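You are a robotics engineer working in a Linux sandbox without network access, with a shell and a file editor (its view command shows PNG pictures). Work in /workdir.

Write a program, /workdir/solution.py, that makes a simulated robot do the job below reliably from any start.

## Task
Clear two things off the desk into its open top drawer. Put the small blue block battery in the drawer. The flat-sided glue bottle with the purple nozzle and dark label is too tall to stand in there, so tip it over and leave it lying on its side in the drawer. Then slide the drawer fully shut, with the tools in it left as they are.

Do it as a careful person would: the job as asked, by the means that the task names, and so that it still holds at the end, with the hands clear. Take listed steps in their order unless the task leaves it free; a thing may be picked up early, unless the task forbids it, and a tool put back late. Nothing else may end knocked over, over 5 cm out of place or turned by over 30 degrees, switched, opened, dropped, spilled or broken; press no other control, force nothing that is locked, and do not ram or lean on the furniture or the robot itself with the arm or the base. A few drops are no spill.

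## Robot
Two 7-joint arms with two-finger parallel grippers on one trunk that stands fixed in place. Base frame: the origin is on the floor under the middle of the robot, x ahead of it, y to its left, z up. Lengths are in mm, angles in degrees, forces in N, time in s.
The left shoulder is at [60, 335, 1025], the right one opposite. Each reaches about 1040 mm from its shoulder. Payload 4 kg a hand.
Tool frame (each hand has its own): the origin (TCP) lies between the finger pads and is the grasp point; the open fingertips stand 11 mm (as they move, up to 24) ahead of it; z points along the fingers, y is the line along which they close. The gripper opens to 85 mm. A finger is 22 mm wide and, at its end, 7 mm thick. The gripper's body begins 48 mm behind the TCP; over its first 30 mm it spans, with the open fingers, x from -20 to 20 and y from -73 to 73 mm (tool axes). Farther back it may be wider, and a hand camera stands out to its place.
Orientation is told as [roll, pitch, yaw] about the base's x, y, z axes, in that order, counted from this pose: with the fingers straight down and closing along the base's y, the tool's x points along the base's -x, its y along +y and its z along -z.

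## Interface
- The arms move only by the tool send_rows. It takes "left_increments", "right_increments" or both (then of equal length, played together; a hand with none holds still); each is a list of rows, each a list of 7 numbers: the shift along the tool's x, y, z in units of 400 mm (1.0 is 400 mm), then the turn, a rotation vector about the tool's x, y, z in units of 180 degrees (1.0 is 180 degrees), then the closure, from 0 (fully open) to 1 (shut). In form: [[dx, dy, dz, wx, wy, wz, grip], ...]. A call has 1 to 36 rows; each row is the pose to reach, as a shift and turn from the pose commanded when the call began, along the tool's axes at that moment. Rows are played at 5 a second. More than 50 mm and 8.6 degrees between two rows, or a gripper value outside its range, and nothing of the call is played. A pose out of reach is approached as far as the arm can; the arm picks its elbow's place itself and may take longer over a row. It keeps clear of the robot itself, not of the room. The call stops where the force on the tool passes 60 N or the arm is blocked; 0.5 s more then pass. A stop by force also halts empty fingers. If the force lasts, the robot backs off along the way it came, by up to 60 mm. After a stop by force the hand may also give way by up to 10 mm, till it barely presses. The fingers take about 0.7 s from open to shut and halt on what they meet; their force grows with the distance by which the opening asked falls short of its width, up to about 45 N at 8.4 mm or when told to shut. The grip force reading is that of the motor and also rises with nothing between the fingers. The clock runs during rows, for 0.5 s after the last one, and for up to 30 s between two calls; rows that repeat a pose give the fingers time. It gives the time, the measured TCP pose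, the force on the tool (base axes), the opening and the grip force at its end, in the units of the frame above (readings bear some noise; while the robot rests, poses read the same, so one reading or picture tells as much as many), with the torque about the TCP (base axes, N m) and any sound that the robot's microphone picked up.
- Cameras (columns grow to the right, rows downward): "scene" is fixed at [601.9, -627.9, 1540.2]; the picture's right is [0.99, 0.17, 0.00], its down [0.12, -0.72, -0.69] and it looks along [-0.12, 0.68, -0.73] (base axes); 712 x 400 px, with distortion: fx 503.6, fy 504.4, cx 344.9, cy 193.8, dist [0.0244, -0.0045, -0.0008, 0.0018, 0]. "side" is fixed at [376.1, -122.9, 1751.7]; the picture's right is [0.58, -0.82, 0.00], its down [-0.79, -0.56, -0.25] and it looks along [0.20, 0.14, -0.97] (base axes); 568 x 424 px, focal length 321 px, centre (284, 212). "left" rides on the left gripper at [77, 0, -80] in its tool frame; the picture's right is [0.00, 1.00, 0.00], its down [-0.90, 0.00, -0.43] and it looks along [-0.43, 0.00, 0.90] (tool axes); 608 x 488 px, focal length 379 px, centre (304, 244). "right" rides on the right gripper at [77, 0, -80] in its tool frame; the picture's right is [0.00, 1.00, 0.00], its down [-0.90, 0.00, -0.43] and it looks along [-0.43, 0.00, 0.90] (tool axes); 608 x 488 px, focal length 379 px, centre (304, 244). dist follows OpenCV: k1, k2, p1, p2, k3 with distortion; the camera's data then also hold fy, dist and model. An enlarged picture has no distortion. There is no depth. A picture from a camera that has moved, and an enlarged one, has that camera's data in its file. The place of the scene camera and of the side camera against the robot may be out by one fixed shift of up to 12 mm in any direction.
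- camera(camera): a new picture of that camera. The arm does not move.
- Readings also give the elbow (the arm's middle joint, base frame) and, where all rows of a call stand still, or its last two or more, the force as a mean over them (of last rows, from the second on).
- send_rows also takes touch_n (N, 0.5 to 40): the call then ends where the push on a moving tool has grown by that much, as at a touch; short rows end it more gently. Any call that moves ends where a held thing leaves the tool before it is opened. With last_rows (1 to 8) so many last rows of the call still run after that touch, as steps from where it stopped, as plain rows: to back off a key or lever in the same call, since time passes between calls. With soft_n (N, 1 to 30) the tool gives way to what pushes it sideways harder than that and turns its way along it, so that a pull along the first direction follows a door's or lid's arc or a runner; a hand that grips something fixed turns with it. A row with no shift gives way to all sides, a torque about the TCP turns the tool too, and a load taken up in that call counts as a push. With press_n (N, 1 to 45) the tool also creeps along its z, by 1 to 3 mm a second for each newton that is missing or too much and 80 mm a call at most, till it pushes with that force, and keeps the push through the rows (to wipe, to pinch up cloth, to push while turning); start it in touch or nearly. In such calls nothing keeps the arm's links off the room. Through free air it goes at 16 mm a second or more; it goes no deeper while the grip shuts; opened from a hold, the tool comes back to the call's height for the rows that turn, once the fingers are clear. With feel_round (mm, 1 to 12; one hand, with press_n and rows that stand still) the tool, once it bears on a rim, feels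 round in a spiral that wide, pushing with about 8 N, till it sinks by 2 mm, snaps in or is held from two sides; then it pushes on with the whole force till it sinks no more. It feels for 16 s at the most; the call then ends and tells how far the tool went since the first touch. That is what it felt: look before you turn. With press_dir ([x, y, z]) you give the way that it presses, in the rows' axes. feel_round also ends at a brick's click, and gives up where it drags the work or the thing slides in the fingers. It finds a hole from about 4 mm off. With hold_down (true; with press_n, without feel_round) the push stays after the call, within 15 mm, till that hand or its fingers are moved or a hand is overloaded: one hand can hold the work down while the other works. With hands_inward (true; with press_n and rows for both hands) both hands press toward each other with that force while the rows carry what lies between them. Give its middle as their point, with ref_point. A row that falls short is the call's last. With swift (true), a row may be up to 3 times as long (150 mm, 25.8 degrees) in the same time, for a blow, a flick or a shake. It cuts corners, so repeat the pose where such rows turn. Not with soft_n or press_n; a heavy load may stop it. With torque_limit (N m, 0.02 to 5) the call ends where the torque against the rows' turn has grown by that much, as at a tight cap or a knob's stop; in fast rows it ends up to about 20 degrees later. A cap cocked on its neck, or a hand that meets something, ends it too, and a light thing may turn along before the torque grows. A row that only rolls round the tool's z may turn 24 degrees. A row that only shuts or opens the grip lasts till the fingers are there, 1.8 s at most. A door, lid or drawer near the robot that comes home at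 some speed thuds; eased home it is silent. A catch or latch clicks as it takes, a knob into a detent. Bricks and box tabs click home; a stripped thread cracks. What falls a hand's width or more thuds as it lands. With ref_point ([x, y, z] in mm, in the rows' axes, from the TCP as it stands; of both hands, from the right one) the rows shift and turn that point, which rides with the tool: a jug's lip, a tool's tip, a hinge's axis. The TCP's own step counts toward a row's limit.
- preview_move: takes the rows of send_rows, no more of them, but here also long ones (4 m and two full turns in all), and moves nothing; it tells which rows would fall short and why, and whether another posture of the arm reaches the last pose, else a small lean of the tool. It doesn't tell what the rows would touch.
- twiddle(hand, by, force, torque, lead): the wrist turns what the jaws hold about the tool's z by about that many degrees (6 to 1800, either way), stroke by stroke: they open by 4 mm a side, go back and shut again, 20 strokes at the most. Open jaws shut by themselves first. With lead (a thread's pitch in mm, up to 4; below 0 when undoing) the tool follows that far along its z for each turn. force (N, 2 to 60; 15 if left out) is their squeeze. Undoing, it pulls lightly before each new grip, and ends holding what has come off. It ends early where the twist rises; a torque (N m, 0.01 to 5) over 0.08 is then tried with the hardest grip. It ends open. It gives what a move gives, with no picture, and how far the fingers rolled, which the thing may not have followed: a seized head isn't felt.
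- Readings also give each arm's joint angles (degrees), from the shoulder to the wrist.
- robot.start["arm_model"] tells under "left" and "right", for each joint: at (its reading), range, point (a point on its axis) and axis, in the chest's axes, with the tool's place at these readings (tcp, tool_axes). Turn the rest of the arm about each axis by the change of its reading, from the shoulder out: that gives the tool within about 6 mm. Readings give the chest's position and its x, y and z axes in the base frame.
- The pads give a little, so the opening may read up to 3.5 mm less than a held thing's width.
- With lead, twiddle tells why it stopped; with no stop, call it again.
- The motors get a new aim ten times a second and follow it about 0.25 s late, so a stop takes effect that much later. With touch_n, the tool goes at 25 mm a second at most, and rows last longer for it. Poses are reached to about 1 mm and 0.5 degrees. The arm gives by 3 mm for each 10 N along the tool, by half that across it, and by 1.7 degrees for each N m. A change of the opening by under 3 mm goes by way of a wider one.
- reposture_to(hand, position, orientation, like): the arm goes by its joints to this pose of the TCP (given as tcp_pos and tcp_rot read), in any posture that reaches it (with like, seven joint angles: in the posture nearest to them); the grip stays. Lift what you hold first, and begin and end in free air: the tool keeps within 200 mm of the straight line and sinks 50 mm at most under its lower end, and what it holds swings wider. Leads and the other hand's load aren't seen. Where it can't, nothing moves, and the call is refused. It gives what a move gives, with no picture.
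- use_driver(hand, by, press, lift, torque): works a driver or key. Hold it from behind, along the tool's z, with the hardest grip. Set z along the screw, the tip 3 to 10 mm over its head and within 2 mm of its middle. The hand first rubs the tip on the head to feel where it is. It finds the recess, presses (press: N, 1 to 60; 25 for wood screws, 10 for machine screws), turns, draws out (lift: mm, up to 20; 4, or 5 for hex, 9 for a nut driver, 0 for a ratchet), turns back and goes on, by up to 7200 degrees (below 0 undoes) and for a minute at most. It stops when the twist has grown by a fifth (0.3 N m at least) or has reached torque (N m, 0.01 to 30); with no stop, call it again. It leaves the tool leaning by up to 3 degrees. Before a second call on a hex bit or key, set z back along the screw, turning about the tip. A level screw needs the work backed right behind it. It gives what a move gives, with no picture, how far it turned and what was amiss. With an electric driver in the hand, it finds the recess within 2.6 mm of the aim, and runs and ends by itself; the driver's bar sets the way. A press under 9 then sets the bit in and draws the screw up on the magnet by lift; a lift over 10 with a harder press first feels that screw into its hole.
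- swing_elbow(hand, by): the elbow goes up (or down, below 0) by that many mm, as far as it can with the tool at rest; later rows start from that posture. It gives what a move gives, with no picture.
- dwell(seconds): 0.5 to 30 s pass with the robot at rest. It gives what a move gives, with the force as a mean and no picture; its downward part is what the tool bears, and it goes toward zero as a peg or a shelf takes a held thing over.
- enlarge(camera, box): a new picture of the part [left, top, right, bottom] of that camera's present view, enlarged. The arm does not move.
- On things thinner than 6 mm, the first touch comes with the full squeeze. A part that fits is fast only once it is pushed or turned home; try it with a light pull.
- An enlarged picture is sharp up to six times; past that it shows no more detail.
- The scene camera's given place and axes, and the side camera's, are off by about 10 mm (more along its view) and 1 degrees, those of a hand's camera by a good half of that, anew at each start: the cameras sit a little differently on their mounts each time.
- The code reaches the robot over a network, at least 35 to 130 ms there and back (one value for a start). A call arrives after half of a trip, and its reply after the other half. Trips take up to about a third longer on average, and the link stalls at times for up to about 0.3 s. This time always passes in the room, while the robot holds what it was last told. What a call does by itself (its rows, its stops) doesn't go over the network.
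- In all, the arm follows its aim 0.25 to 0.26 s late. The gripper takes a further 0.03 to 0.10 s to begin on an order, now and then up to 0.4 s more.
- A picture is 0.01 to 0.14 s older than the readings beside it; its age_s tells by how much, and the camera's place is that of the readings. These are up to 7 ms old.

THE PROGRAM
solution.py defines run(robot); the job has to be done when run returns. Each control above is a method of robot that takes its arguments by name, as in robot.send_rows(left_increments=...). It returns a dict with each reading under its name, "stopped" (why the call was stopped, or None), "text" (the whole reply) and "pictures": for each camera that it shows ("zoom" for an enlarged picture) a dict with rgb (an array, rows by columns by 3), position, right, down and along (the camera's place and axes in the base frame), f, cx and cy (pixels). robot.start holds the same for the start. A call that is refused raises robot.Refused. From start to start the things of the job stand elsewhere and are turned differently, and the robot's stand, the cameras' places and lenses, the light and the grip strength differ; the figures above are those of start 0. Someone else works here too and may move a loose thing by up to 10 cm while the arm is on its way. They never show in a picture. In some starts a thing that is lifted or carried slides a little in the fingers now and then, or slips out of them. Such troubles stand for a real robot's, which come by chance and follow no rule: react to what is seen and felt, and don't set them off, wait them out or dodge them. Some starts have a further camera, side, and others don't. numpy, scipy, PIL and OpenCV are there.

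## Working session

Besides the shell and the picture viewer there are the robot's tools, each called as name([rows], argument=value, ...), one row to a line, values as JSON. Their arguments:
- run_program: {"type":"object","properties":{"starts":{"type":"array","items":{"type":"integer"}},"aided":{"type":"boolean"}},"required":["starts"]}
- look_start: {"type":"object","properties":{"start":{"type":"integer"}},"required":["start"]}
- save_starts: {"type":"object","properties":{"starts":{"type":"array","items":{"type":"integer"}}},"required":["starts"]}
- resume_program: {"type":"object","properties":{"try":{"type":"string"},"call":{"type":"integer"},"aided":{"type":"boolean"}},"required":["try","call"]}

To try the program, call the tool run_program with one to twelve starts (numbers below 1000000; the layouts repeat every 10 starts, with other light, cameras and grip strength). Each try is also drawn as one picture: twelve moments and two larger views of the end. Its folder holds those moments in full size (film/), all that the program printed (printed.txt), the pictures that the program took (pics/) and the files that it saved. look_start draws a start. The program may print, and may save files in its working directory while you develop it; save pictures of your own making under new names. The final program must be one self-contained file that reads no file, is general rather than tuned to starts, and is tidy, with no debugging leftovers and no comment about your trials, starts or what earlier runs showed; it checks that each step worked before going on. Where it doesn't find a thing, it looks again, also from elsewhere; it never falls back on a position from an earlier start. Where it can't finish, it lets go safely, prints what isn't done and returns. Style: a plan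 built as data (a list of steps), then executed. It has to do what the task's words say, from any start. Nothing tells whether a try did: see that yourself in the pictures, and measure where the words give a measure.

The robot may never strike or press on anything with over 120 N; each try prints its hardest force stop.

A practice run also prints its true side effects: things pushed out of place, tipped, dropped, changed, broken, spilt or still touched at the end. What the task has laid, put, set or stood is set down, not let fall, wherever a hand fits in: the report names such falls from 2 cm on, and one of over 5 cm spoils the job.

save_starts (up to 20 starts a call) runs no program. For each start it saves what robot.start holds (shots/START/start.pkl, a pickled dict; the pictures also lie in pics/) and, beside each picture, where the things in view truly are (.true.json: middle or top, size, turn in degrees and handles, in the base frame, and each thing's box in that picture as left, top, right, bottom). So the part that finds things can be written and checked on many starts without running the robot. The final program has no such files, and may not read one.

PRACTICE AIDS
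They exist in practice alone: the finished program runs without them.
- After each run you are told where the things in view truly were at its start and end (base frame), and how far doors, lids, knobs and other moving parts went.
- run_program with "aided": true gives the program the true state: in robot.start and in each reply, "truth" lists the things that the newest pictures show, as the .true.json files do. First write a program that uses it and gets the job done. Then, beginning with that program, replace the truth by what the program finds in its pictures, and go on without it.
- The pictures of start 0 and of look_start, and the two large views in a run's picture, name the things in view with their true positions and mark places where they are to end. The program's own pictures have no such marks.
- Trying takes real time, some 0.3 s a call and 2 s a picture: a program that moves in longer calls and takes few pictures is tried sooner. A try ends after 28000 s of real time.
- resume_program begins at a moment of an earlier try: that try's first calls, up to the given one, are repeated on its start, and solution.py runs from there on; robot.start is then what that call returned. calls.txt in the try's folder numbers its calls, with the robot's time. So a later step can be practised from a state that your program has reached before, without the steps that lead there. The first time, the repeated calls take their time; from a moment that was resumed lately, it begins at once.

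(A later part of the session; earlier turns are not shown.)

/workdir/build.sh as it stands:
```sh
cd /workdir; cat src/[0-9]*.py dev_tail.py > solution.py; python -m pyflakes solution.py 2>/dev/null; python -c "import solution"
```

```bash
cd /workdir && cat src/70_plan.py
```

```text
# ---------------------------------------------------------------------------------- planning

LEAST_ROOM, LEAST_SLACK = 4.0, 6.0         # to obstacles, and to the end of the arm's reach
CARRY_ROOM = 12.0
SPARE_TO_TAKE, SPARE_TO_LEAVE = 24.0, 12.0  # how much wider than the thing the fingers open
APPROACH = 110.0                           # the straight way along the fingers to a thing
HOVER = 35.0                               # the height from which a thing is lowered slowly
STANDOFF = 14.0                            # of the fingertips from the drawer's panel ...
STROKE_APPROACH = 80.0                     # ... and their straight way there
ROOMY = 42.0                               # the cost up to which a transfer counts as easy
GATES = ((50, 100), (15, 120), (-10, 140), (40, 20), (40, -60))  # from over the desk to over the drawer


def opened(width, spare):
    return min(OPEN, width + spare)


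def cost_of(margin, least):
    """Grows as a margin shrinks, and is infinite under the least that will do."""
    return np.where(margin >= least, 100 / np.maximum(margin, least), np.inf)


def room_over(level, obstacles, poses, balls):
    """The clearance from whatever stands higher than a surface at this level."""
    return clearance([obstacle for obstacle in obstacles if obstacle[2] > level + 1], poses, balls)


def stance_costs(arms, obstacles, level, frames, grasps, widths, spare, most=9000):
    """For each hand, grasp and pose of a thing: the cost of the hand standing there."""
    costs = np.full((len(HANDS), len(grasps), len(frames)), np.inf)
    downward = grasps[:, :3, 2] @ frames[:, 2, :3].T < 0.01
    for width in np.unique(widths):
        balls = hand_balls(opened(width, spare))
        pairs = np.argwhere(downward & (widths == width)[:, None])
        grasp, frame = np.random.default_rng(0).permutation(pairs)[:3 * most].T
        tools = frames[frame] @ grasps[grasp]
        height = np.minimum(lowest(tools, balls), lowest(tools, hand_balls(width))) - level
        reach = np.array([cost_of(arms[hand].slack(tools), LEAST_SLACK) for hand in HANDS])
        keep = np.flatnonzero((height > 2.5) & np.isfinite(reach).any(0))[:most]
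        room = room_over(level, obstacles, tools[keep], balls)
        costs[:, grasp[keep], frame[keep]] = reach[:, keep] + cost_of(room, LEAST_ROOM) + 15 / height[keep]
    return costs


def free_spots(thing, rests, surface, taken, spacing, yaw_step, least, most):
    """Poses in which the thing may rest on the surface clear of what is taken, and their costs."""
    rim = grid(*zip(np.subtract(surface.low, 6), np.add(surface.high, 6)), [0])
    blocked = 1 - footprint(carried(surface.frame, rim))
    blocked.flat[map_cells(taken)] = 1
    distance = distance_map(blocked)
    spots = surface.points(spacing).reshape(-1, 3)
    spots = spots[distance.take(map_cells(spots)) > least + 8]
    frames, rooms = [], []
    for rest, yaw in itertools.product(rests, range(0, 360, yaw_step)):
        turned = pose(rotation=surface.frame[:3, :3]) @ yawed(yaw) @ rest
        room = distance.take(map_cells(spots[:, None] + carried(turned, thing.surface))).min(1, initial=FAR)
        best = np.argsort(-room, kind="stable")[:min(most, np.count_nonzero(room >= least))]
        frames.append(pose(spots[best]) @ turned)
        rooms.append(room[best])
    return np.concatenate(frames), cost_of(np.concatenate(rooms), least)


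def filled(solid, margin):
    """Map points that cover the solid's footprint and a margin round it."""
    cells = np.argwhere(distance_map(footprint(solid)) <= margin)
    return np.c_[cells * CELL + MAP_LOW, np.zeros(len(cells))]


def drawer_spots(room, thing):
    """Places for the thing on the drawer's bare floor that leave room for what is to follow."""
    taken = [room.drawer_clutter.taken] + [filled(solid, 0) for solid in room.thing_solids(thing)]
    for later in room.things_after(thing):
        frames, costs = drawer_spots(room, later)
        taken += [filled(carried(frames[k], later.surface), 20) for k in np.argsort(costs)[:100:10]]
    search = (10, 30, 2 * LEAST_ROOM, 60) if room.things_after(thing) else (4, 6, LEAST_ROOM, 40)
    return free_spots(thing, thing.stowed, room.drawer_floor, np.vstack(taken), *search)


def desk_spots(room, thing):
    """Places for the thing on the desk's front part, well away from the other thing."""
    front = Surface(room.desk, (25, DESK_END + 30), (260, 560))
    taken = [room.desk_clutter.taken] + [filled(solid, 90) for solid in room.thing_solids(thing)]
    return free_spots(thing, thing.rests, front, np.vstack(taken), 25, 20, 12, 200)


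def ways(first, last):
    """Lines of four points in the desk frame that stay over the desk and the drawer, shortest first."""
    if first[0] < 0 < last[0]:
        return ways(last, first)[:, ::-1]
    gates = GATES if first[0] > 0 > last[0] else [(first + 2 * last) / 3]
    detours = grid(range(60, 300, 70), range(0, 400, 90)) if first[0] > 0 else []
    lines = np.array([(first, via, gate, last) for gate in gates for via in [(first + gate) / 2, *detours]])
    lengths = np.linalg.norm(np.diff(lines, axis=1), axis=2).sum(1)
    return lines[np.argsort(lengths - 2 * np.minimum(lines[:, 2, 0], 40))]


@dataclass
class Transfer:
    """One way of holding a thing and setting it down."""
    hand: str
    grasp: np.ndarray        # the tool's pose in the thing's frame
    width: float
    goal: np.ndarray
    route: list              # tool poses from where it is lifted to right over its goal
    twist: float             # by how much the closing fingers turn it where it lies

    @property
    def end(self):
        return self.goal @ self.grasp

    def onward_path(self):
        """The way of the hand from lifting the thing to leaving it, in a few poses."""
        return [*self.route[::3], self.end, backed(self.end, APPROACH)]


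class Planner:
    """Chooses hand, grasp, resting place and route for one thing, in the room as it is now."""

    def __init__(self, room, arms, thing, held=False, twist=0):
        self.room, self.arms, self.thing, self.held, self.twist = room, arms, thing, held, twist
        self.start = twisted(thing.pose, twist)
        self.obstacles = room.obstacles(without=thing)

    def stances(self, frames, grasps, widths, spare):
        level = self.room.surface_under(frames[0]).level if len(frames) else 0
        return stance_costs(self.arms, self.obstacles, level, frames, grasps, widths, spare)

    def open_ways(self, goal, lift):
        """The ways to the goal on whose middle line nothing stands in the way at this height."""
        desk = self.room.desk
        lines = ways(*carried(inverse(desk), np.array([self.start[:3, 3], goal[:3, 3]]))[:, :2])
        points = np.linspace(lines[:, :-1], lines[:, 1:], 8, endpoint=False, axis=2)
        points = points.reshape(len(lines), -1, 2)[:, 4:-6]
        points = carried(desk, np.insert(points, 2, lift + 20, axis=2))
        room = clearance(self.obstacles, pose(points), np.zeros((1, 3))).min(1)
        return lines[room >= min(FAR, lift + 20) - 1][:25]

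    def route(self, hand, grasp, width, goal):
        """Tool poses that carry the thing low over the desk and the drawer, to right over its goal."""
        desk, arm, start = self.room.desk, self.arms[hand], self.start
        load = np.insert(carried(inverse(grasp), self.thing.surface), 3, 0, axis=1)
        balls = np.vstack([hand_balls(width), load])
        over_goal = at_height(goal, max(start[2, 3], goal[2, 3] + HOVER))
        if self.held and np.less(apart(start, over_goal), (50, 30)).all():
            tools = densified([start @ grasp, over_goal @ grasp], 6, 4)
            if clearance(self.obstacles, tools[len(tools) // 2:], balls).min() > LEAST_ROOM:
                return [tools[-1]]
        level = desk[2, 3] + (0 if any(map(self.room.is_over_desk, (start, goal))) else DRAWER_RIM)
        steps = np.linspace(0, 3, 10)

        def along(way, share, lift):
            """The given share of the turn is done by the way's third point."""
            places = np.transpose([np.interp(steps, range(4), side) for side in way.T] + [0 * steps])
            turns = between(start, goal, np.interp(steps, (0, 2, 3), (0, share, 1)))[:, :3, :3]
            tools = pose(carried(desk, places), turns) @ grasp
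            tools[:, 2, 3] += level + lift - lowest(tools, balls)
            return tools

        def suits_arm(tools):
            return self.held or arm.postures([start @ grasp, *tools, goal @ grasp])[0][0] > 5

        def is_clear(tools):
            return clearance(self.obstacles, tools, balls).min() > CARRY_ROOM

        for lift in (self.thing.unseen_slide + 8, 55, 100, 200):
            lines = self.open_ways(goal, lift)
            shares = [s for s in (0.6, 0.85, 0.15) if len(lines) and suits_arm(along(lines[0], s, lift))]
            for way, share in itertools.product(lines, shares):
                tools = along(way, share, lift)
                if (arm.slack(tools).min() > LEAST_SLACK and is_clear(tools)
                        and is_clear(densified(tools, 12, 8)) and suits_arm(tools)):
                    return list(tools)
        return None

    def is_free(self, hand, frame, grasp, width, spare, top):
        """Whether the open hand can come and go at the thing, and the shut hand pass up to the top."""
        tool, level = frame @ grasp, self.room.surface_under(frame).level
        coming, rising = densified([tool, backed(tool, APPROACH)]), densified([tool, top])
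        room = min(room_over(level, self.obstacles, coming, hand_balls(opened(width, spare))).min(),
                   room_over(level, self.obstacles, rising, hand_balls(width)).min())
        slack = self.arms[hand].slack(np.concatenate([coming, rising])).min()
        return room >= LEAST_ROOM and slack > LEAST_SLACK

    def _transfers(self, costs, grasps, widths, goals):
        """The transfers that prove free all along, cheapest first; costs go by hand, grasp and goal."""
        start, tried = self.start, set()
        costs = costs + apart(start, goals)[1] / 60
        for index in np.argsort(costs, axis=None)[:np.isfinite(costs).sum()]:
            side, k, spot = np.unravel_index(index, costs.shape)
            hand, grasp, width, goal = HANDS[side], grasps[k], widths[k], goals[spot]
            kind = side, k, *np.round(2 * goal[:3, :3].ravel()), *np.round(goal[:2, 3] / 40)
            if kind in tried:
                continue
            tried.add(kind)
            if len(tried) > 60:
                return
            ends = [backed(start @ grasp, APPROACH), start @ grasp, goal @ grasp]
            if not self.held and self.arms[hand].postures(ends)[0][0] <= 8:
                continue
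            route = self.route(hand, grasp, width, goal)
            if (route and self.is_free(hand, goal, grasp, width, SPARE_TO_LEAVE, route[-1])
                    and (self.held or self.is_free(hand, start, grasp, width, SPARE_TO_TAKE, route[0]))):
                yield Transfer(hand, grasp, width, goal, route, self.twist)

    def _takings(self):
        """The grasps by which the thing can be taken where it is: (costs, grasps, widths)."""
        thing = self.thing
        costs = self.stances(self.start[None], thing.grasps, thing.widths, SPARE_TO_TAKE)
        usable = np.isfinite(costs).any((0, 2))
        return (costs + thing.drawbacks[:, None])[:, usable], thing.grasps[usable], thing.widths[usable]

    def into_drawer(self, dearest=np.inf):
        """Transfers straight into the drawer."""
        taking, grasps, widths = self._takings()
        goals, goal_costs = drawer_spots(self.room, self.thing)
        costs = taking + self.stances(goals, grasps, widths, SPARE_TO_LEAVE) + goal_costs
        yield from self._transfers(np.where(costs < dearest, costs, np.inf), grasps, widths, goals)

    def aside(self, dearest=np.inf):
        """Transfers to places on the desk from which the thing is easily taken to the drawer."""
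        thing = self.thing
        taking, grasps, widths = self._takings()
        if not len(grasps):
            return
        goals, goal_costs = drawer_spots(self.room, thing)
        onward = self.stances(goals, thing.grasps, thing.widths, SPARE_TO_LEAVE) + goal_costs
        onward = onward.min(2, initial=np.inf) + thing.drawbacks
        best = np.argsort(onward.min(0))[:12]
        spots, spot_costs = desk_spots(self.room, thing)
        again = self.stances(spots, thing.grasps[best], thing.widths[best], SPARE_TO_TAKE)
        onward = (again + onward[:, best, None]).min((0, 1))
        spots, spot_costs = spots[onward < dearest], (spot_costs + onward)[onward < dearest]
        spot_costs += apart(self.start, spots)[0] / 200
        costs = taking + self.stances(spots, grasps, widths, SPARE_TO_LEAVE) + spot_costs
        yield from self._transfers(costs, grasps, widths, spots)

    def transfers(self):
        """A roomy way straight into the drawer is best; else the thing is first set down handier."""
        return itertools.chain(self.into_drawer(ROOMY), self.aside(ROOMY - 5),
                               self.into_drawer(), self.aside())

    def deliveries(self, hand, grasp, width, goal):
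        """Ways to set down what the hand holds: at the goal, or else near it on the same surface."""
        spots = desk_spots if self.room.is_over_desk(goal) else drawer_spots
        for goals, goal_costs in ((goal[None], 0), spots(self.room, self.thing)):
            costs = self.stances(goals, grasp[None], np.array([width]), SPARE_TO_LEAVE) + goal_costs
            costs[1 - HANDS.index(hand)] = np.inf
            yield from self._transfers(costs + apart(goal, goals)[0] / 30, grasp[None], [width], goals)


def panel_contacts(pulling):
    """Poses, in the drawer's frame, in which shut fingertips bear on its panel from behind or in front."""
    if pulling:
        options = [((PANEL[1][0], y, PANEL[1][2] - 16), (0, lean, -1))
                   for y, lean in grid((0, -60, 60, -110, 110), (0, -0.3, 0.3))]
    else:
        options = [((0, y, z), (np.sin(pitch), lean * np.sin(pitch), -np.cos(pitch)))
                   for y, z, pitch, lean in grid((0, -80, 80, -160, 160), (-55, -150),
                                                 np.radians([12, 30, 45, 60]), (0, -0.4, 0.4))]
    contacts = np.array([backed(facing(point, way, side * X), tip_reach(0))
                         for (point, way), side in itertools.product(options, (-1, 1))])
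    balls = hand_balls(0.0)
    tips = carried(contacts, balls[balls[:, 2] > 20, :3])[..., 0]
    contacts[:, 0, 3] += PANEL[1][0] - tips.min(1) if pulling else -tips.max(1)
    return contacts


def strokes(room, arms, opening):
    """Ways to move the drawer toward this opening, best first: (hand, contact pose, how far it gets)."""
    balls, pulling = hand_balls(0.0), opening > 0
    contacts = panel_contacts(pulling)
    entries = room.drawer @ pose(STANDOFF * (X if pulling else -X)) @ contacts
    entering = np.array([backed(entries, by) for by in (0, 25, 50, STROKE_APPROACH)])
    roomy = clearance(room.obstacles(), entering, balls).min(0) > 8
    contacts, hovers = contacts[roomy], entering[-1, roomy]
    openings = np.linspace(room.opening, opening, int(abs(opening - room.opening) / 25) + 2)
    tools = room.drawer_at(openings)[:, None] @ contacts
    free = np.minimum(clearance(prisms(desk_solids(room.desk) + room.thing_solids()), tools, balls), 30)
    found = []
    for hand, arm in arms.items():
        slack = np.minimum(arm.slack(tools), arm.slack(hovers))
        margin = np.minimum.accumulate(np.minimum(free, slack / 3))
        for contact, hover, margins, path in zip(contacts, hovers, margin.T, tools.swapaxes(0, 1)):
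            last = np.count_nonzero(margins > 12) - 1
            if last > 0:
                crossing = -arm.side * path[last, 1, 3] / 400
                askew = abs(contact[1, 3]) / 40 + 10 * abs(contact[1, 2])
                undone = abs(opening - openings[last]) / (2 if pulling else 12)
                cost = undone + askew + crossing - margins[last] / 4
                found.append((cost, hand, contact, openings[last], [hover, path[0], path[last]]))
    for _, hand, contact, reached, path in sorted(found, key=lambda item: item[0]):
        if arms[hand].postures([at_height(path[0], DESK_HEIGHT + HIGH), *path])[0][0] > 20:
            yield hand, contact, reached
```

```bash
cd /workdir && cat src/80_job.py; cat dev_tail.py; cat msgs.py; sh build.sh
```

```text
# --------------------------------------------------------------------------------------- job

SURE = 0.33                                # the certainty from which a thing counts as found
WORKING_OPENING = FULL_TRAVEL - 8
SQUEEZE = 12.0                             # how much narrower than a thing the fingers are asked to be


class Job:
    """The steps of the plan, and the moves and looks that they are made of."""

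    def __init__(self, robot):
        self.driver = Driver(robot)
        self.arms = self.driver.arms
        self.battery, self.bottle = block_battery(), glue_bottle()
        self.room = Room([self.battery, self.bottle])
        self.errors = dict.fromkeys(HANDS)
        self.views = [View(picture, camera if camera in HANDS else None)
                      for camera, picture in robot.start["pictures"].items()]
        self.drawer_views = []

    # Moving an empty hand

    def over(self, hand, frame, height=HIGH, spare=40):
        return self.arms[hand].drawn_in(at_height(frame, max(frame[2, 3], DESK_HEIGHT + height)), spare)

    def way_up(self, hand):
        """The roomiest way from where the hand is to above everything on the desk."""
        start = self.driver.tool(hand)
        if start[2, 3] > DESK_HEIGHT + HIGH - 5:
            return []
        steps = [start, backed(start, 50), backed(start, APPROACH), raised(start, 90)]
        if self.room.desk is not None:
            steps.append(pose(-100 * self.room.desk[:3, 0]) @ start)
        obstacles, balls = self.room.obstacles(), hand_balls(self.driver.asked_gap[hand])

        def tightness(way):
            poses = densified([start, *way], 10)
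            nearness = np.sum(1 / (1 + clearance(obstacles, poses, balls).clip(0, 35)) - 1 / 36)
            return round(nearness, 2) + 0.5 * (self.arms[hand].slack(poses[-1]) < LEAST_SLACK)

        return min(([step, self.over(hand, step, spare=spare)] for spare in (40, 110) for step in steps),
                   key=tightness)

    def travel(self, hand, path):
        """Bring the hand to the path's first pose, which is high up, if it can then follow the rest.

        Before it goes on down, the arm takes a posture with the elbow up and the joints far from their ends.
        """
        driver = self.driver
        way = self.way_up(hand)
        if way:
            driver.follow(hand, way, 150)
        if len(path) > 1 or not driver.can_follow(hand, path):
            driver.move(hand, [self.over(hand, driver.tool(hand), HIGH + 70, 110)])
            high = self.over(hand, path[0], HIGH + 70, 110)
            if not any(driver.reposture(hand, high, like) and driver.can_follow(hand, path)
                       for _, like in self.arms[hand].postures([high, *path])[:3]):
                return False
        driver.follow(hand, path[:1])
        return True

    def park(self, hand):
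        """Draw the arm back to its own side, elbow and all."""
        driver, arm = self.driver, self.arms[hand]
        spot = pose((380, 480 * arm.side, 1100)) @ yawed(50 * arm.side) @ pose(rotation=FINGERS_DOWN)
        if apart(driver.tool(hand), spot)[0] > 20 and not self.travel(hand, [spot]):
            raise Setback(f"the {hand} arm can't be drawn back")
        if driver.elbow_is_inward(hand):
            driver.reposture(hand, spot, arm.joints(spot, SWIVELS[1])[0])

    def make_way_for(self, hand):
        self.park(HANDS[1 - HANDS.index(hand)])

    # Looking

    def snap(self, hand):
        view = View(self.driver.picture(hand), hand, self.driver.gap(hand))
        view.correct(self.errors[hand])
        return view

    def look(self, target, count, hand=None, tilts=(5, 20, 35), earlier=()):
        """Views of the target from new sides, by the given hand or else the handier one."""
        driver, views = self.driver, []
        options = viewpoints(target, (380, 460, 540, 620), tilts)
        options = options[np.abs(options[:, 2, 3] - DESK_HEIGHT - HIGH - 60) < 60]
        options = options[clearance(self.room.obstacles(), options, hand_balls(OPEN)) >= FAR]
        usable = {h: options[self.arms[h].slack(options) > 50] for h in HANDS}
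        handiness = {h: len(usable[h]) / (300 + apart(driver.tool(h), pose(target))[0]) for h in HANDS}
        hand = hand or max(HANDS, key=handiness.get)
        options = usable[hand]
        sights = (options @ CAMERA_MOUNT)[:, :3, 3] - target
        unblocked = clearance(prisms(self.room.furniture()), facing(target, sights, Y),
                              grid([0], [0], range(60, 260, 15)))
        costs = 0.5 * np.linalg.norm(sights, axis=1) - 10 * np.minimum(unblocked, 30)
        used = [view.eye - target for view in earlier]
        self.make_way_for(hand)
        for _ in range(min(count + 3, len(options))):
            shift, spin = apart(driver.tool(hand), options)
            angles = np.degrees(np.arccos(np.clip(unit(sights) @ unit(np.reshape(used, (-1, 3))).T, -1, 1)))
            order = np.argsort(costs + shift + 3 * spin + 25 * np.maximum(0, 35 - angles).sum(1))[:40]
            direct = (k for k in order if self.arms[hand].postures([driver.tool(hand), options[k]])[0][0] > 5)
            chosen = next(direct, order[0])
            if self.travel(hand, [options[chosen]]):
                if driver.asked_gap[hand] < OPEN - 5:
                    driver.set_gap(hand, OPEN)
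                views.append(self.snap(hand))
            if len(views) == count:
                break
            used.append(sights[chosen])
        return views

    def find(self, thing):
        """Look for the thing where it was last, and then all over the desk and the drawer."""
        room = self.room
        surfaces = room.desk_top, room.drawer_floor
        places = [*carried(room.desk, np.array([(120, 300, 30), (120, -20, 30), (150, 560, 30)])),
                  *carried(room.drawer, np.array([(150, 0, DRAWER_FLOOR)]))]
        if thing.pose is not None:
            last = thing.pose[:3, 3]
            places = [last] + sorted(places, key=lambda place: np.linalg.norm(place - last))
        for place in places:
            views = self.look(place, 2)
            found, sure = locate(thing, views, surfaces)
            doubtful = thing.fell or sure < SURE + 0.1 or np.linalg.norm(found[:3, 3] - place) > 150
            if sure > 0.15 and doubtful:
                views += self.look(found[:3, 3], 2, earlier=views)
                found, sure = locate_askew(thing, views, surfaces)
            if sure > SURE:
                thing.pose, thing.located = found, True
                return
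        raise Setback(f"the {thing.name} is nowhere to be seen")

    def find_all(self):
        for thing in self.room.things:
            if not thing.located:
                self.find(thing)

    def confirm(self, thing, view):
        """Check that the thing is still where it was, as far as the view shows that place."""
        _, seen, whole = thing.outline.evidence(thing.pose[None], view, 1.5)[:, 0]
        if seen < 0.3 * whole or not self.room.in_sight(thing, view.eye):
            return
        expected = thing.pose
        found, fit = thing.outline.fitted(expected, [view], (3, 3, 0, 0, 0, 4))
        colour = colour_share(thing, found, [view])
        sure = fit * (1 if colour is None else colour) * 2 ** thing.false_alarms
        if sure < 0.42 or apart(expected, found)[0] > 8 + 4 * thing.false_alarms:
            thing.located = False
            self.find(thing)
            thing.false_alarms += int(apart(expected, thing.pose)[0] < 4)
            raise Setback(f"the {thing.name} seemed to have been moved")

    # Handling a thing

    def take(self, thing, transfers):
        """Grip the thing for the first of the transfers that the arm can do, and return that one."""
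        driver, views = self.driver, []
        for transfer in itertools.islice(transfers, 5):
            hand, tool = transfer.hand, twisted(thing.pose, transfer.twist) @ transfer.grasp
            hover = backed(tool, APPROACH)
            self.make_way_for(hand)
            if self.travel(hand, [self.over(hand, hover), hover, tool, *transfer.onward_path()]):
                break
        else:
            return None
        driver.set_gap(hand, opened(transfer.width, SPARE_TO_TAKE))
        for station in (None, hover, backed(tool, 50)):
            if station is not None:
                driver.follow(hand, [station], 120)
            views.append(self.snap(hand))
            for other in self.room.things:
                if other is thing or not self.room.is_inside_drawer(other):
                    self.confirm(other, views[-1])
        thing.pose, _ = thing.outline.fitted(thing.pose, views, (2.5, 2.5, 0, 0, 0, 3), rounds=9)
        thing.located = False
        tool = twisted(thing.pose, transfer.twist) @ transfer.grasp
        driver.follow(hand, [backed(tool, 25), tool], 60, touch_n=5)
        if abs(driver.set_gap(hand, transfer.width - SQUEEZE) - transfer.width) > 5:
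            driver.set_gap(hand, opened(transfer.width, SPARE_TO_TAKE))
            raise Setback(f"the fingers missed the {thing.name}")
        return transfer

    def has_slid(self, thing, transfer):
        """See how the thing sits in the fingers now, and whether that matters for the transfer."""
        tool = self.driver.tool(transfer.hand)
        thing.pose = expected = tool @ inverse(transfer.grasp)
        if thing.tinted:
            thing.pose = held_pose(thing, self.snap(transfer.hand), tool, transfer.grasp)
        return np.greater(apart(expected, thing.pose), (6, 5)).any()

    def reroute(self, thing, transfer, goal):
        """Change the transfer to suit how and where the thing is held now, if a way is found."""
        hand = transfer.hand
        grasp = inverse(thing.pose) @ self.driver.tool(hand)
        planner = Planner(self.room, self.arms, thing, held=True)
        for option in itertools.islice(planner.deliveries(hand, grasp, transfer.width, goal), 4):
            if self.driver.can_follow(hand, option.onward_path()):
                transfer.grasp, transfer.goal, transfer.route = option.grasp, option.goal, option.route
                return True
        return False

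    def carry(self, thing, transfer, reroutes=4):
        """Bring the held thing to just over its goal, on a new way whenever it has slid."""
        legs = [(transfer.route[:1], 80, {}), (transfer.route[1:], 130, {})]
        if transfer.route[-1][2, 3] > transfer.end[2, 3] + HOVER + 10:
            legs.append(([raised(transfer.end, HOVER)], 50, {"touch_n": 5}))
        for path, speed, guard in legs:
            if not path:
                continue
            self.driver.follow(transfer.hand, path, speed, **guard)
            if self.has_slid(thing, transfer) and reroutes and self.reroute(thing, transfer, transfer.goal):
                self.carry(thing, transfer, reroutes - 1)
                return

    def lower(self, thing, transfer):
        """Go down till the thing rests; a touch above the goal is felt for again, more firmly."""
        driver, hand = self.driver, transfer.hand
        for force in (3, 5, 7):
            touched = driver.move(hand, [raised(transfer.end, -15)], 12, touch_n=force)
            height = driver.tool(hand)[2, 3] - transfer.end[2, 3]
            if not touched or height < 6 or not driver.is_holding(hand):
                break
        if not touched or height > thing.unseen_slide + 6:
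            raise Setback(f"the {thing.name} doesn't come to rest where it should")

    def deliver(self, thing, transfer):
        """Set the held thing down at its goal, or else where it came from, and leave it."""
        driver, hand = self.driver, transfer.hand
        for fallback in (transfer.goal, thing.pose, None):
            try:
                self.carry(thing, transfer)
                self.lower(thing, transfer)
                break
            except Setback as setback:
                print(f"carrying the {thing.name}: {setback}")
            if not driver.is_holding(hand):
                break
            self.has_slid(thing, transfer)
            if fallback is None or not self.reroute(thing, transfer, fallback):
                floor = self.room.drawer_floor.level
                driver.move(hand, [at_height(driver.tool(hand), floor)], 25, touch_n=4)
                break
        thing.fell = not driver.is_holding(hand)
        left = driver.tool(hand) @ inverse(transfer.grasp)
        thing.pose = raised(left, self.room.surface_under(left).level - lowest(left, thing.surface))
        driver.set_gap(hand, opened(transfer.width, SPARE_TO_LEAVE))
        if apart(driver.tool(hand), transfer.end)[0] < 20:
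            driver.follow(hand, [backed(driver.tool(hand), APPROACH)], 80)
        else:
            driver.follow(hand, self.way_up(hand) or [driver.tool(hand)], 80)

    def slide(self, opening):
        """One stroke that moves the drawer toward the opening.  Returns whether it met a stop."""
        room, driver = self.room, self.driver
        away = STANDOFF * (X if opening > 0 else -X)
        for hand, contact, reached in itertools.islice(strokes(room, self.arms, opening), 6):
            entry = room.drawer @ pose(away) @ contact
            hover = backed(entry, STROKE_APPROACH)
            self.make_way_for(hand)
            if self.travel(hand, [self.over(hand, hover), hover, entry, room.drawer_at(reached) @ contact]):
                break
        else:
            raise Setback("no hand can get at the drawer")
        driver.set_gap(hand, 0.0)
        driver.follow(hand, [hover], 150)
        driver.follow(hand, [entry], 100, touch_n=8)
        legs = [(room.opening, 20, 20), (reached, 80, 20)]
        if reached < 1:
            legs[1:] = [(min(20, room.opening), 80, 20), (min(5, room.opening), 10, 10), (-10, 3, 10)]
        stopped = any(driver.move(hand, [room.drawer_at(aim) @ contact], speed, touch_n=force)
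                      for aim, speed, force in legs)
        tool = driver.tool(hand)
        room.drawer = room.drawer_at(PANEL_SHUT + contact[0, 3] - (inverse(room.desk) @ tool)[0, 3])
        leaving = pose(room.desk[:3, :3] @ away) @ tool
        driver.follow(hand, [leaving], 50)
        driver.follow(hand, [backed(leaving, STROKE_APPROACH)], 150)
        return stopped

    # The steps of the plan

    def survey(self):
        """Find the furniture and the two things; the hand cameras are calibrated on the way."""
        room = self.room
        room.desk = None
        desk, drawer, _ = find_desk(self.views, rough=True)
        on_desk, in_drawer = (desk @ (130, 320, 30, 1))[:3], (drawer @ (130, 0, -100, 1))[:3]
        fresh = [*self.look(in_drawer, 3, "right"), *self.look(in_drawer, 2, "left"),
                 *self.look(on_desk, 3, "left")]
        self.views = [view for view in self.views if view.hand] + fresh
        self.errors, doubts = mounting_errors(self.views)
        for view in self.views:
            view.correct(self.errors[view.hand])
        desk, drawer, quality = find_desk(self.views, rough=False)
        if max(doubts.values()) > 1.0 or quality < 0.45:
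            raise Setback("the pictures don't show the drawer well enough")
        room.desk, room.drawer = desk, drawer
        for thing in room.things:
            thing.pose, sure = locate(thing, fresh, [room.desk_top])
            thing.located = sure > SURE + 0.15
        self.find_all()
        room.desk_clutter = clutter(fresh, room.desk_top, room.thing_solids())

    def widen(self):
        """Draw the drawer out to give the hand room beside the desk's edge, and map its floor."""
        room, outline = self.room, drawer_outline()
        if room.opening < WORKING_OPENING - 15:
            self.drawer_views = []
            self.slide(WORKING_OPENING)
        middle = (room.drawer @ (190, 0, DRAWER_FLOOR, 1))[:3]
        self.drawer_views += self.look(middle, 4, tilts=(5, 20), earlier=self.drawer_views)
        if len(self.drawer_views) < 2:
            raise Setback("no hand can look into the drawer")
        guesses = room.drawer_at(np.arange(60, FULL_TRAVEL + 10, 2))
        guess = guesses[outline.score(guesses, self.drawer_views, 2).argmax()]
        room.drawer, quality = outline.fitted(guess, self.drawer_views, (2, 0, 0, 0, 0, 0), room.desk[:3, :3])
        if quality < 0.35 or room.opening < WORKING_OPENING - 15:
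            raise Setback("the drawer hasn't come out far enough")
        solids = desk_solids(room.desk)[:1] + drawer_solids(room.drawer)
        room.drawer_clutter = clutter(self.drawer_views, room.drawer_floor, solids)
        if not len(drawer_spots(room, self.bottle)[0]):
            raise Setback("no bare place for the bottle is to be seen in the drawer")

    def stow(self, thing):
        """Bring the thing into the drawer, by way of handier places on the desk if need be."""
        room = self.room
        for _ in range(5):
            self.find_all()
            inside = room.is_inside_drawer(thing)
            if inside and not thing.fell:
                return
            planner = Planner(room, self.arms, thing)
            options = [(thing, planner.into_drawer() if inside else planner.transfers())]
            if not inside:
                options += [(other, Planner(room, self.arms, other).aside())
                            for other in room.things_after(thing)]
                options += [(thing, Planner(room, self.arms, thing, twist=by).aside()) for by in (15, -15)]
            for moved, transfers in options:
                transfer = self.take(moved, transfers)
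                if transfer:
                    self.deliver(moved, transfer)
                    break
            else:
                if inside:
                    return
                thing.located = False
                raise Setback(f"no hand can take the {thing.name} where it is")
        raise Setback(f"the {thing.name} is still not in the drawer")

    def shut(self):
        """Push the drawer in, stroke by stroke, till it is felt to be home."""
        self.room.forget_contents()
        stopped = any(self.slide(0.0) for _ in range(4))
        if not stopped or abs(self.room.opening) > 5:
            raise Setback(f"the drawer is {self.room.opening:.0f} mm from shut")

    def withdraw(self):
        for hand in HANDS:
            self.park(hand)


# -------------------------------------------------------------------------------------- plan

Step = namedtuple("Step", "title action tries")      # an action raises Setback unless it has worked


def succeeds(step):
    for _ in range(step.tries):
        try:
            step.action()
            return True
        except Setback as setback:
            print(f"{step.title}: {setback}")
    return False


def execute(steps):
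    """Do the steps in order, up to the first that fails.  Returns those that are not done."""
    for number, step in enumerate(steps):
        if not succeeds(step):
            return steps[number:]
    return []


def run(robot):
    job = Job(robot)
    plan = [Step("find the drawer and the two things", job.survey, 3),
            Step("draw the drawer out and map its floor", job.widen, 3),
            Step("put the battery in the drawer", partial(job.stow, job.battery), 6),
            Step("lay the glue bottle in the drawer", partial(job.stow, job.bottle), 6),
            Step("slide the drawer shut", job.shut, 3)]
    ending = [Step("take the hands clear", job.withdraw, 2)]
    undone = execute(plan) + execute(ending)
    print("Not done: " + "; ".join(step.title for step in undone) if undone else "Done.")


np.set_printoptions(precision=1, suppress=True, linewidth=200)
import pickle as _pk, sys as _sys, builtins as _b, time as _time
_rec = []
_state = {'n': 0}
def note(*a):
    with open('log.txt', 'a') as f: _b.print('[%d]' % _state['n'], *a, file=f)
def print(*a):
    _b.print('[%d]' % _state['n'], str(a[0])[:170], *a[1:]); note('PRINT', *a)
_call0 = Driver._call
def _call1(self, control, **k):
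    try:
        r = _call0(self, control, **k)
    except Setback as e:
        note('REFUSED', control, e); raise
    _state['n'] += 1
    f = _sys._getframe(1); names = []
    while f and len(names) < 5:
        if f.f_code.co_name != '_w': names.append(f.f_code.co_name)
        f = f.f_back
    with open('replies.txt', 'a') as o: _b.print('[%d]' % _state['n'], control, '<'.join(names), {a: (b if 'incre' not in a else len(b)) for a, b in k.items()}, '\n   ', r.get('text', '').replace('\n', ' | '), file=o)
    return r
Driver._call = _call1
def _snap2(self, hand):
    pic = self.driver.picture(hand)
    view = View(pic, hand, self.driver.gap(hand)); view.correct(self.errors[hand])
    f = _sys._getframe(1); hold = None
    if f.f_code.co_name == 'has_slid': hold = f.f_locals['thing'].name, f.f_locals['transfer'].grasp
    _rec.append(dict(pic=dict(pic), hand=hand, gap=self.driver.gap(hand), tag=f.f_code.co_name, tool=self.driver.tool(hand), t=self.driver.readings['t'], n=_state['n'],
                     poses=[t.pose for t in self.room.things], hold=hold, desk=self.room.desk, drawer=self.room.drawer))
    _state['job'] = self
    return view
Job.snap = _snap2
def _after(owner, name, fn):
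    f0 = owner[name] if isinstance(owner, dict) else getattr(owner, name)
    def _w(*a, **k):
        r = f0(*a, **k)
        try: fn(r, *a, **k)
        except Exception as e: note('hook error', name, repr(e))
        return r
    if isinstance(owner, dict): owner[name] = _w
    else: setattr(owner, name, _w)
_G = globals()
def _p(P): return None if P is None else (np.round(P[:3, 3], 1), np.round(P[:3, 2], 2) * 10)
_after(_G, 'mounting_errors', lambda r, v: note('doubts', np.round(list(r[1].values()), 2) * 10))
_after(_G, 'find_desk', lambda r, v, rough: note('desk', rough, r[0][:3, 3], r[1][:3, 3], 'q %.2f' % r[2]))
_after(_G, 'locate', lambda r, t, v, s: note('locate', t.name, len(v), '%.2f' % r[1], *(_p(r[0]) or ()), t.pose is not None and r[0] is not None and np.round(apart(t.pose, r[0]), 1)))
def _conf(r, j, t, v):
    _, seen, whole = t.outline.evidence(t.pose[None], v, 1.5)[:, 0]
    found, fit = t.outline.fitted(t.pose, [v], (3, 3, 0, 0, 0, 4))
    note('  confirm', t.name, 'seen %.2f' % (seen / whole), 'sight', j.room.in_sight(t, v.eye), 'fit %.2f' % fit, 'colour', colour_share(t, found, [v]), np.round(apart(t.pose, found), 1))
_after(Job, 'confirm', _conf)
def _tr(j, t): return '%s w%.0f grasp %s %s cam %.1f goal %s %s lift %.0f' % (t.hand, t.width, np.round(t.grasp[:3, 3]), np.round(t.grasp[:3, 2], 1), t.grasp[2, 0], np.round((inverse(j.room.desk) @ t.goal)[:3, 3]), np.round((inverse(j.room.desk) @ t.goal)[:3, 2], 1), t.route[0][2, 3] - 750)
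_after(Job, 'take', lambda r, j, t, ts: note('took', t.name, r and (_tr(j, r), j.driver.gap(r.hand), j.driver.readings[r.hand + '_finger_force'])))
_after(Job, 'has_slid', lambda r, j, t, tr: note('  slid', r, np.round(np.r_[difference(j.driver.tool(tr.hand) @ inverse(tr.grasp), t.pose)], 1), 'gap', j.driver.gap(tr.hand)))
_after(Job, 'reroute', lambda r, j, t, tr, g: note('reroute', r, _tr(j, tr), len(tr.route)))
_after(Job, 'lower', lambda r, j, t, tr: note('lowered', np.round(j.driver.tool(tr.hand)[:3, 3] - tr.end[:3, 3], 1)))
_after(Job, 'deliver', lambda r, j, t, tr: note('delivered', t.name, 'fell', t.fell, *_p(t.pose)))
_after(Job, 'slide', lambda r, j, o: note('slid drawer', r, '%.1f' % j.room.opening))
_after(Job, 'widen', lambda r, j: note('widened %.1f' % j.room.opening, 'best bottle room %.1f' % (100 / drawer_spots(j.room, j.bottle)[1].min())))
_after(Driver, 'reposture', lambda r, d, h, t, l: note('  reposture', h, r))
_run = run
def run(robot):
    _state['n'] = 0; _rec.clear(); t0 = _time.process_time()
    try: _run(robot)
    finally:
        j = _state.get('job')
        note('cpu', round(_time.process_time() - t0), 't', j and j.driver.readings['t'])
        _pk.dump(dict(rec=_rec, errors=j and j.errors), open('rec.pkl', 'wb'))
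import glob,re,collections,sys
C=collections.defaultdict(list)
for f in sorted(glob.glob(f'runs/{sys.argv[1]}*/replies.txt')):
    L=open(f).read().split('\n')
    for x,y in zip(L[::2],L[1::2]):
        for p in y.strip().split(' | '):
            if re.match(r'(left_|right_|t:|chest|left joints|right joints|taken|every row|hardest)',p) or 'changed by as much' in p: continue
            k=re.sub(r'[-0-9.]+','#',p); k=re.sub(r'(#, )+#','#',k); k=re.sub('left|right','X',k)
            if 'would fall short' in k: k='would fall short'
            C[k[:150]].append(f.split('/')[1].split('start')[1]+x.split()[0]+x.split()[2].replace('move<','').replace('follow<','').replace('<genexpr>','')[:7])
for k,v in C.items(): print(len(v),k,'\n      ',' '.join(v[:(14 if 'would' not in k else 0)]))
```

run_program(starts=[40,41,42,43,52,53])

```text
start 40: the program ran to its end; ended at 470 s after 186 calls; force stops 0; side effects: none; picture: runs/017_start40/film.png
truly, at the start (base frame, mm): block battery middle [701.0, 167.0, 774.0], turned -126.0 degrees; top desk drawer floor top [640.0, -170.0, 594.0], turned -90.0 degrees; glue bottle middle [861.0, 250.0, 837.0], turned 162.0 degrees; top desk drawer middle [643.0, -170.0, 621.0], slid to 300.0 (shut 0.0, open 380.0); tape measure middle [505.0, -280.0, 627.0], turned -82.0 degrees
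truly, at the end (base frame, mm): block battery middle [845.0, -211.0, 618.0], turned -150.0 degrees; glue bottle middle [971.0, -110.0, 615.0], turned 0.0 degrees; top desk drawer middle [943.0, -170.0, 621.0], slid to -0.0 (shut 0.0, open 380.0)
truly, parts that move: top desk drawer slides from 0 (shut) to 380 (open) mm: 300 at the start, -0 to 370.6 on the way, -0 at the end; tester slider slides from 0 (shut) to 14 (open) mm: -0 at the start, -0 to -0 on the way, -0 at the end; connector lever seven turns from 0 (shut) to 16 (open) degrees: -0 at the start, -0 to -0 on the way, -0 at the end; connector lever five turns from 0 (shut) to 16 (open) degrees: -0 at the start, -0 to -0 on the way, -0 at the end; connector lever eight turns from 0 (shut) to 16 (open) degrees: -0 at the start, -0 to -0 on the way, -0 at the end; sprung jaw slides from 0 (shut) to 3 (open) mm: -0 at the start, -0 to -0 on the way, -0 at the end; middle desk drawer slides from 0 (shut) to 380 (open) mm: 0 at the start, 0 to 0 on the way, 0 at the end
[186] Done.

start 41: the program ran to its end; ended at 553 s after 213 calls; force stops 0; side effects: none; picture: runs/017_start41/film.png
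truly, at the start (base frame, mm): block battery middle [864.0, 205.0, 774.0], turned -78.0 degrees; top desk drawer floor top [640.0, -120.0, 594.0], turned -90.0 degrees; glue bottle middle [784.0, 188.0, 837.0], turned 144.0 degrees; top desk drawer middle [643.0, -120.0, 621.0], slid to 300.0 (shut 0.0, open 380.0); insulating tape middle [510.0, 0.0, 603.0], turned -90.0 degrees; tape measure middle [505.0, -230.0, 627.0], turned -82.0 degrees
truly, at the end (base frame, mm): block battery middle [836.0, -161.0, 618.0], turned 150.0 degrees; glue bottle middle [970.0, -51.0, 615.0], turned -169.0 degrees; top desk drawer middle [943.0, -120.0, 621.0], slid to -0.0 (shut 0.0, open 380.0)
truly, parts that move: top desk drawer slides from 0 (shut) to 380 (open) mm: 300 at the start, -0 to 369.9 on the way, -0 at the end; tester slider slides from 0 (shut) to 14 (open) mm: -0 at the start, -0 to -0 on the way, -0 at the end; sprung jaw slides from 0 (shut) to 3 (open) mm: -0 at the start, -0 to -0 on the way, -0 at the end; middle desk drawer slides from 0 (shut) to 380 (open) mm: 0 at the start, 0 to 0 on the way, 0 at the end
[77] carrying the glue bottle: the right hand was stopped on its way: stopped in row 9 (right hand): the held thing left the tool; the commanded pose is now the measured one
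[213] Done.

start 42: the program ran to its end; ended at 462 s after 175 calls; force stops 0; side effects: none; picture: runs/017_start42/film.png
truly, at the start (base frame, mm): block battery middle [896.0, 196.0, 774.0], turned -12.0 degrees; top desk drawer floor top [640.0, -120.0, 594.0], turned -90.0 degrees; glue bottle middle [875.0, 284.0, 837.0], turned 23.0 degrees; top desk drawer middle [643.0, -120.0, 621.0], slid to 300.0 (shut 0.0, open 380.0); tape measure middle [505.0, -230.0, 627.0], turned -82.0 degrees; microfibre cloth middle [842.0, -182.0, 753.0]; insulating tape middle [515.0, -75.0, 603.0], turned -50.0 degrees; pliers middle [597.0, -132.0, 602.0], turned -86.0 degrees
truly, at the end (base frame, mm): block battery middle [834.0, -163.0, 618.0], turned -120.0 degrees; glue bottle middle [972.0, -54.0, 615.0], turned 6.0 degrees; top desk drawer middle [943.0, -120.0, 621.0], slid to -0.0 (shut 0.0, open 380.0)
truly, parts that move: top desk drawer slides from 0 (shut) to 380 (open) mm: 300 at the start, -0 to 366.7 on the way, -0 at the end; tester slider slides from 0 (shut) to 14 (open) mm: -0 at the start, -0 to -0 on the way, -0 at the end; sprung jaw slides from 0 (shut) to 3 (open) mm: -0 at the start, -0 to -0 on the way, -0 at the end; connector lever seven turns from 0 (shut) to 16 (open) degrees: -0 at the start, -0 to -0 on the way, -0 at the end; connector lever five turns from 0 (shut) to 16 (open) degrees: -0 at the start, -0 to -0 on the way, -0 at the end; connector lever eight turns from 0 (shut) to 16 (open) degrees: -0 at the start, -0 to -0 on the way, -0 at the end; middle desk drawer slides from 0 (shut) to 380 (open) mm: 0 at the start, 0 to 0 on the way, 0 at the end
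[175] Done.

start 43: the program ran to its end; ended at 548 s after 200 calls; force stops 0; side effects: none; picture: runs/017_start43/film.png
truly, at the start (base frame, mm): block battery middle [904.0, 222.0, 774.0], turned -88.0 degrees; top desk drawer floor top [640.0, -120.0, 594.0], turned -90.0 degrees; glue bottle middle [776.0, 130.0, 837.0], turned 137.0 degrees; top desk drawer middle [643.0, -120.0, 621.0], slid to 300.0 (shut 0.0, open 380.0); tape measure middle [505.0, -230.0, 627.0], turned -82.0 degrees; pliers middle [597.0, -132.0, 602.0], turned -86.0 degrees; microfibre cloth middle [842.0, -182.0, 753.0]; insulating tape middle [515.0, -75.0, 603.0], turned -50.0 degrees
truly, at the end (base frame, mm): block battery middle [824.0, -154.0, 618.0], turned 60.0 degrees; glue bottle middle [971.0, -51.0, 615.0], turned 12.0 degrees; top desk drawer middle [943.0, -120.0, 621.0], slid to -0.0 (shut 0.0, open 380.0)
truly, parts that move: top desk drawer slides from 0 (shut) to 380 (open) mm: 300 at the start, -0 to 370.4 on the way, -0 at the end; tester slider slides from 0 (shut) to 14 (open) mm: -0 at the start, -0 to -0 on the way, -0 at the end; sprung jaw slides from 0 (shut) to 3 (open) mm: -0 at the start, -0 to -0 on the way, -0 at the end; middle desk drawer slides from 0 (shut) to 380 (open) mm: 0 at the start, 0 to 0 on the way, 0 at the end
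[200] Done.

start 52: the program ran to its end; ended at 470 s after 181 calls; force stops 0; side effects: none; picture: runs/017_start52/film.png
truly, at the start (base frame, mm): block battery middle [896.0, 196.0, 774.0], turned -12.0 degrees; top desk drawer floor top [640.0, -120.0, 594.0], turned -90.0 degrees; glue bottle middle [875.0, 284.0, 837.0], turned 23.0 degrees; top desk drawer middle [643.0, -120.0, 621.0], slid to 300.0 (shut 0.0, open 380.0); tape measure middle [505.0, -230.0, 627.0], turned -82.0 degrees; insulating tape middle [510.0, 0.0, 603.0], turned -90.0 degrees
truly, at the end (base frame, mm): block battery middle [935.0, -250.0, 618.0], turned -60.0 degrees; glue bottle middle [961.0, -32.0, 615.0], turned -132.0 degrees; top desk drawer middle [943.0, -120.0, 621.0], slid to -0.0 (shut 0.0, open 380.0)
truly, parts that move: top desk drawer slides from 0 (shut) to 380 (open) mm: 300 at the start, -0 to 369.6 on the way, -0 at the end; tester slider slides from 0 (shut) to 14 (open) mm: -0 at the start, -0 to -0 on the way, -0 at the end; sprung jaw slides from 0 (shut) to 3 (open) mm: -0 at the start, -0 to -0 on the way, -0 at the end; connector lever seven turns from 0 (shut) to 16 (open) degrees: -0 at the start, -0 to -0 on the way, -0 at the end; connector lever five turns from 0 (shut) to 16 (open) degrees: -0 at the start, -0 to -0 on the way, -0 at the end; connector lever eight turns from 0 (shut) to 16 (open) degrees: -0 at the start, -0 to -0 on the way, -0 at the end; connector lever six turns from 0 (shut) to 16 (open) degrees: -0 at the start, -0 to -0 on the way, -0 at the end; middle desk drawer slides from 0 (shut) to 380 (open) mm: 0 at the start, 0 to 0 on the way, 0 at the end
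[181] Done.

start 53: the program ran to its end; ended at 708 s after 292 calls; force stops 0; side effects: none; picture: runs/017_start53/film.png
truly, at the start (base frame, mm): block battery middle [904.0, 222.0, 774.0], turned -88.0 degrees; top desk drawer floor top [640.0, -120.0, 594.0], turned -90.0 degrees; glue bottle middle [776.0, 130.0, 837.0], turned 137.0 degrees; top desk drawer middle [643.0, -120.0, 621.0], slid to 300.0 (shut 0.0, open 380.0); tape measure middle [505.0, -230.0, 627.0], turned -82.0 degrees; microfibre cloth middle [842.0, -182.0, 753.0]; insulating tape middle [515.0, -75.0, 603.0], turned -50.0 degrees; pliers middle [597.0, -132.0, 602.0], turned -86.0 degrees
truly, at the end (base frame, mm): block battery middle [906.0, -260.0, 618.0], turned 0.0 degrees; glue bottle middle [972.0, -50.0, 615.0], turned 12.0 degrees; top desk drawer middle [943.0, -120.0, 621.0], slid to -0.0 (shut 0.0, open 380.0)
truly, parts that move: top desk drawer slides from 0 (shut) to 380 (open) mm: 300 at the start, -0 to 370 on the way, -0 at the end; tester slider slides from 0 (shut) to 14 (open) mm: -0 at the start, -0 to -0 on the way, -0 at the end; sprung jaw slides from 0 (shut) to 3 (open) mm: -0 at the start, -0 to -0 on the way, -0 at the end; connector lever five turns from 0 (shut) to 16 (open) degrees: -0 at the start, -0 to -0 on the way, -0 at the end; connector lever seven turns from 0 (shut) to 16 (open) degrees: -0 at the start, -0 to -0 on the way, -0 at the end; connector lever six turns from 0 (shut) to 16 (open) degrees: -0 at the start, -0 to -0 on the way, -0 at the end; connector lever eight turns from 0 (shut) to 16 (open) degrees: -0 at the start, -0 to -0 on the way, -0 at the end; holder second spring slides from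 0 (shut) to 9 (open) mm: -0 at the start, -0 to -0 on the way, -0 at the end
[103] carrying the battery: the left hand was stopped on its way: stopped in row 9 (left hand): the held thing left the tool; the commanded pose is now the measured one
[133] carrying the battery: the left hand was stopped on its way: stopped in row 13 (left hand): the held thing left the tool; the commanded pose is now the measured one
[172] put the battery in the drawer: the battery seemed to have been moved
[185] carrying the battery: the left hand was stopped on its way: stopped in row 11 (left hand): the held thing left the tool; the commanded pose is now the measured one
[292] Done.
```

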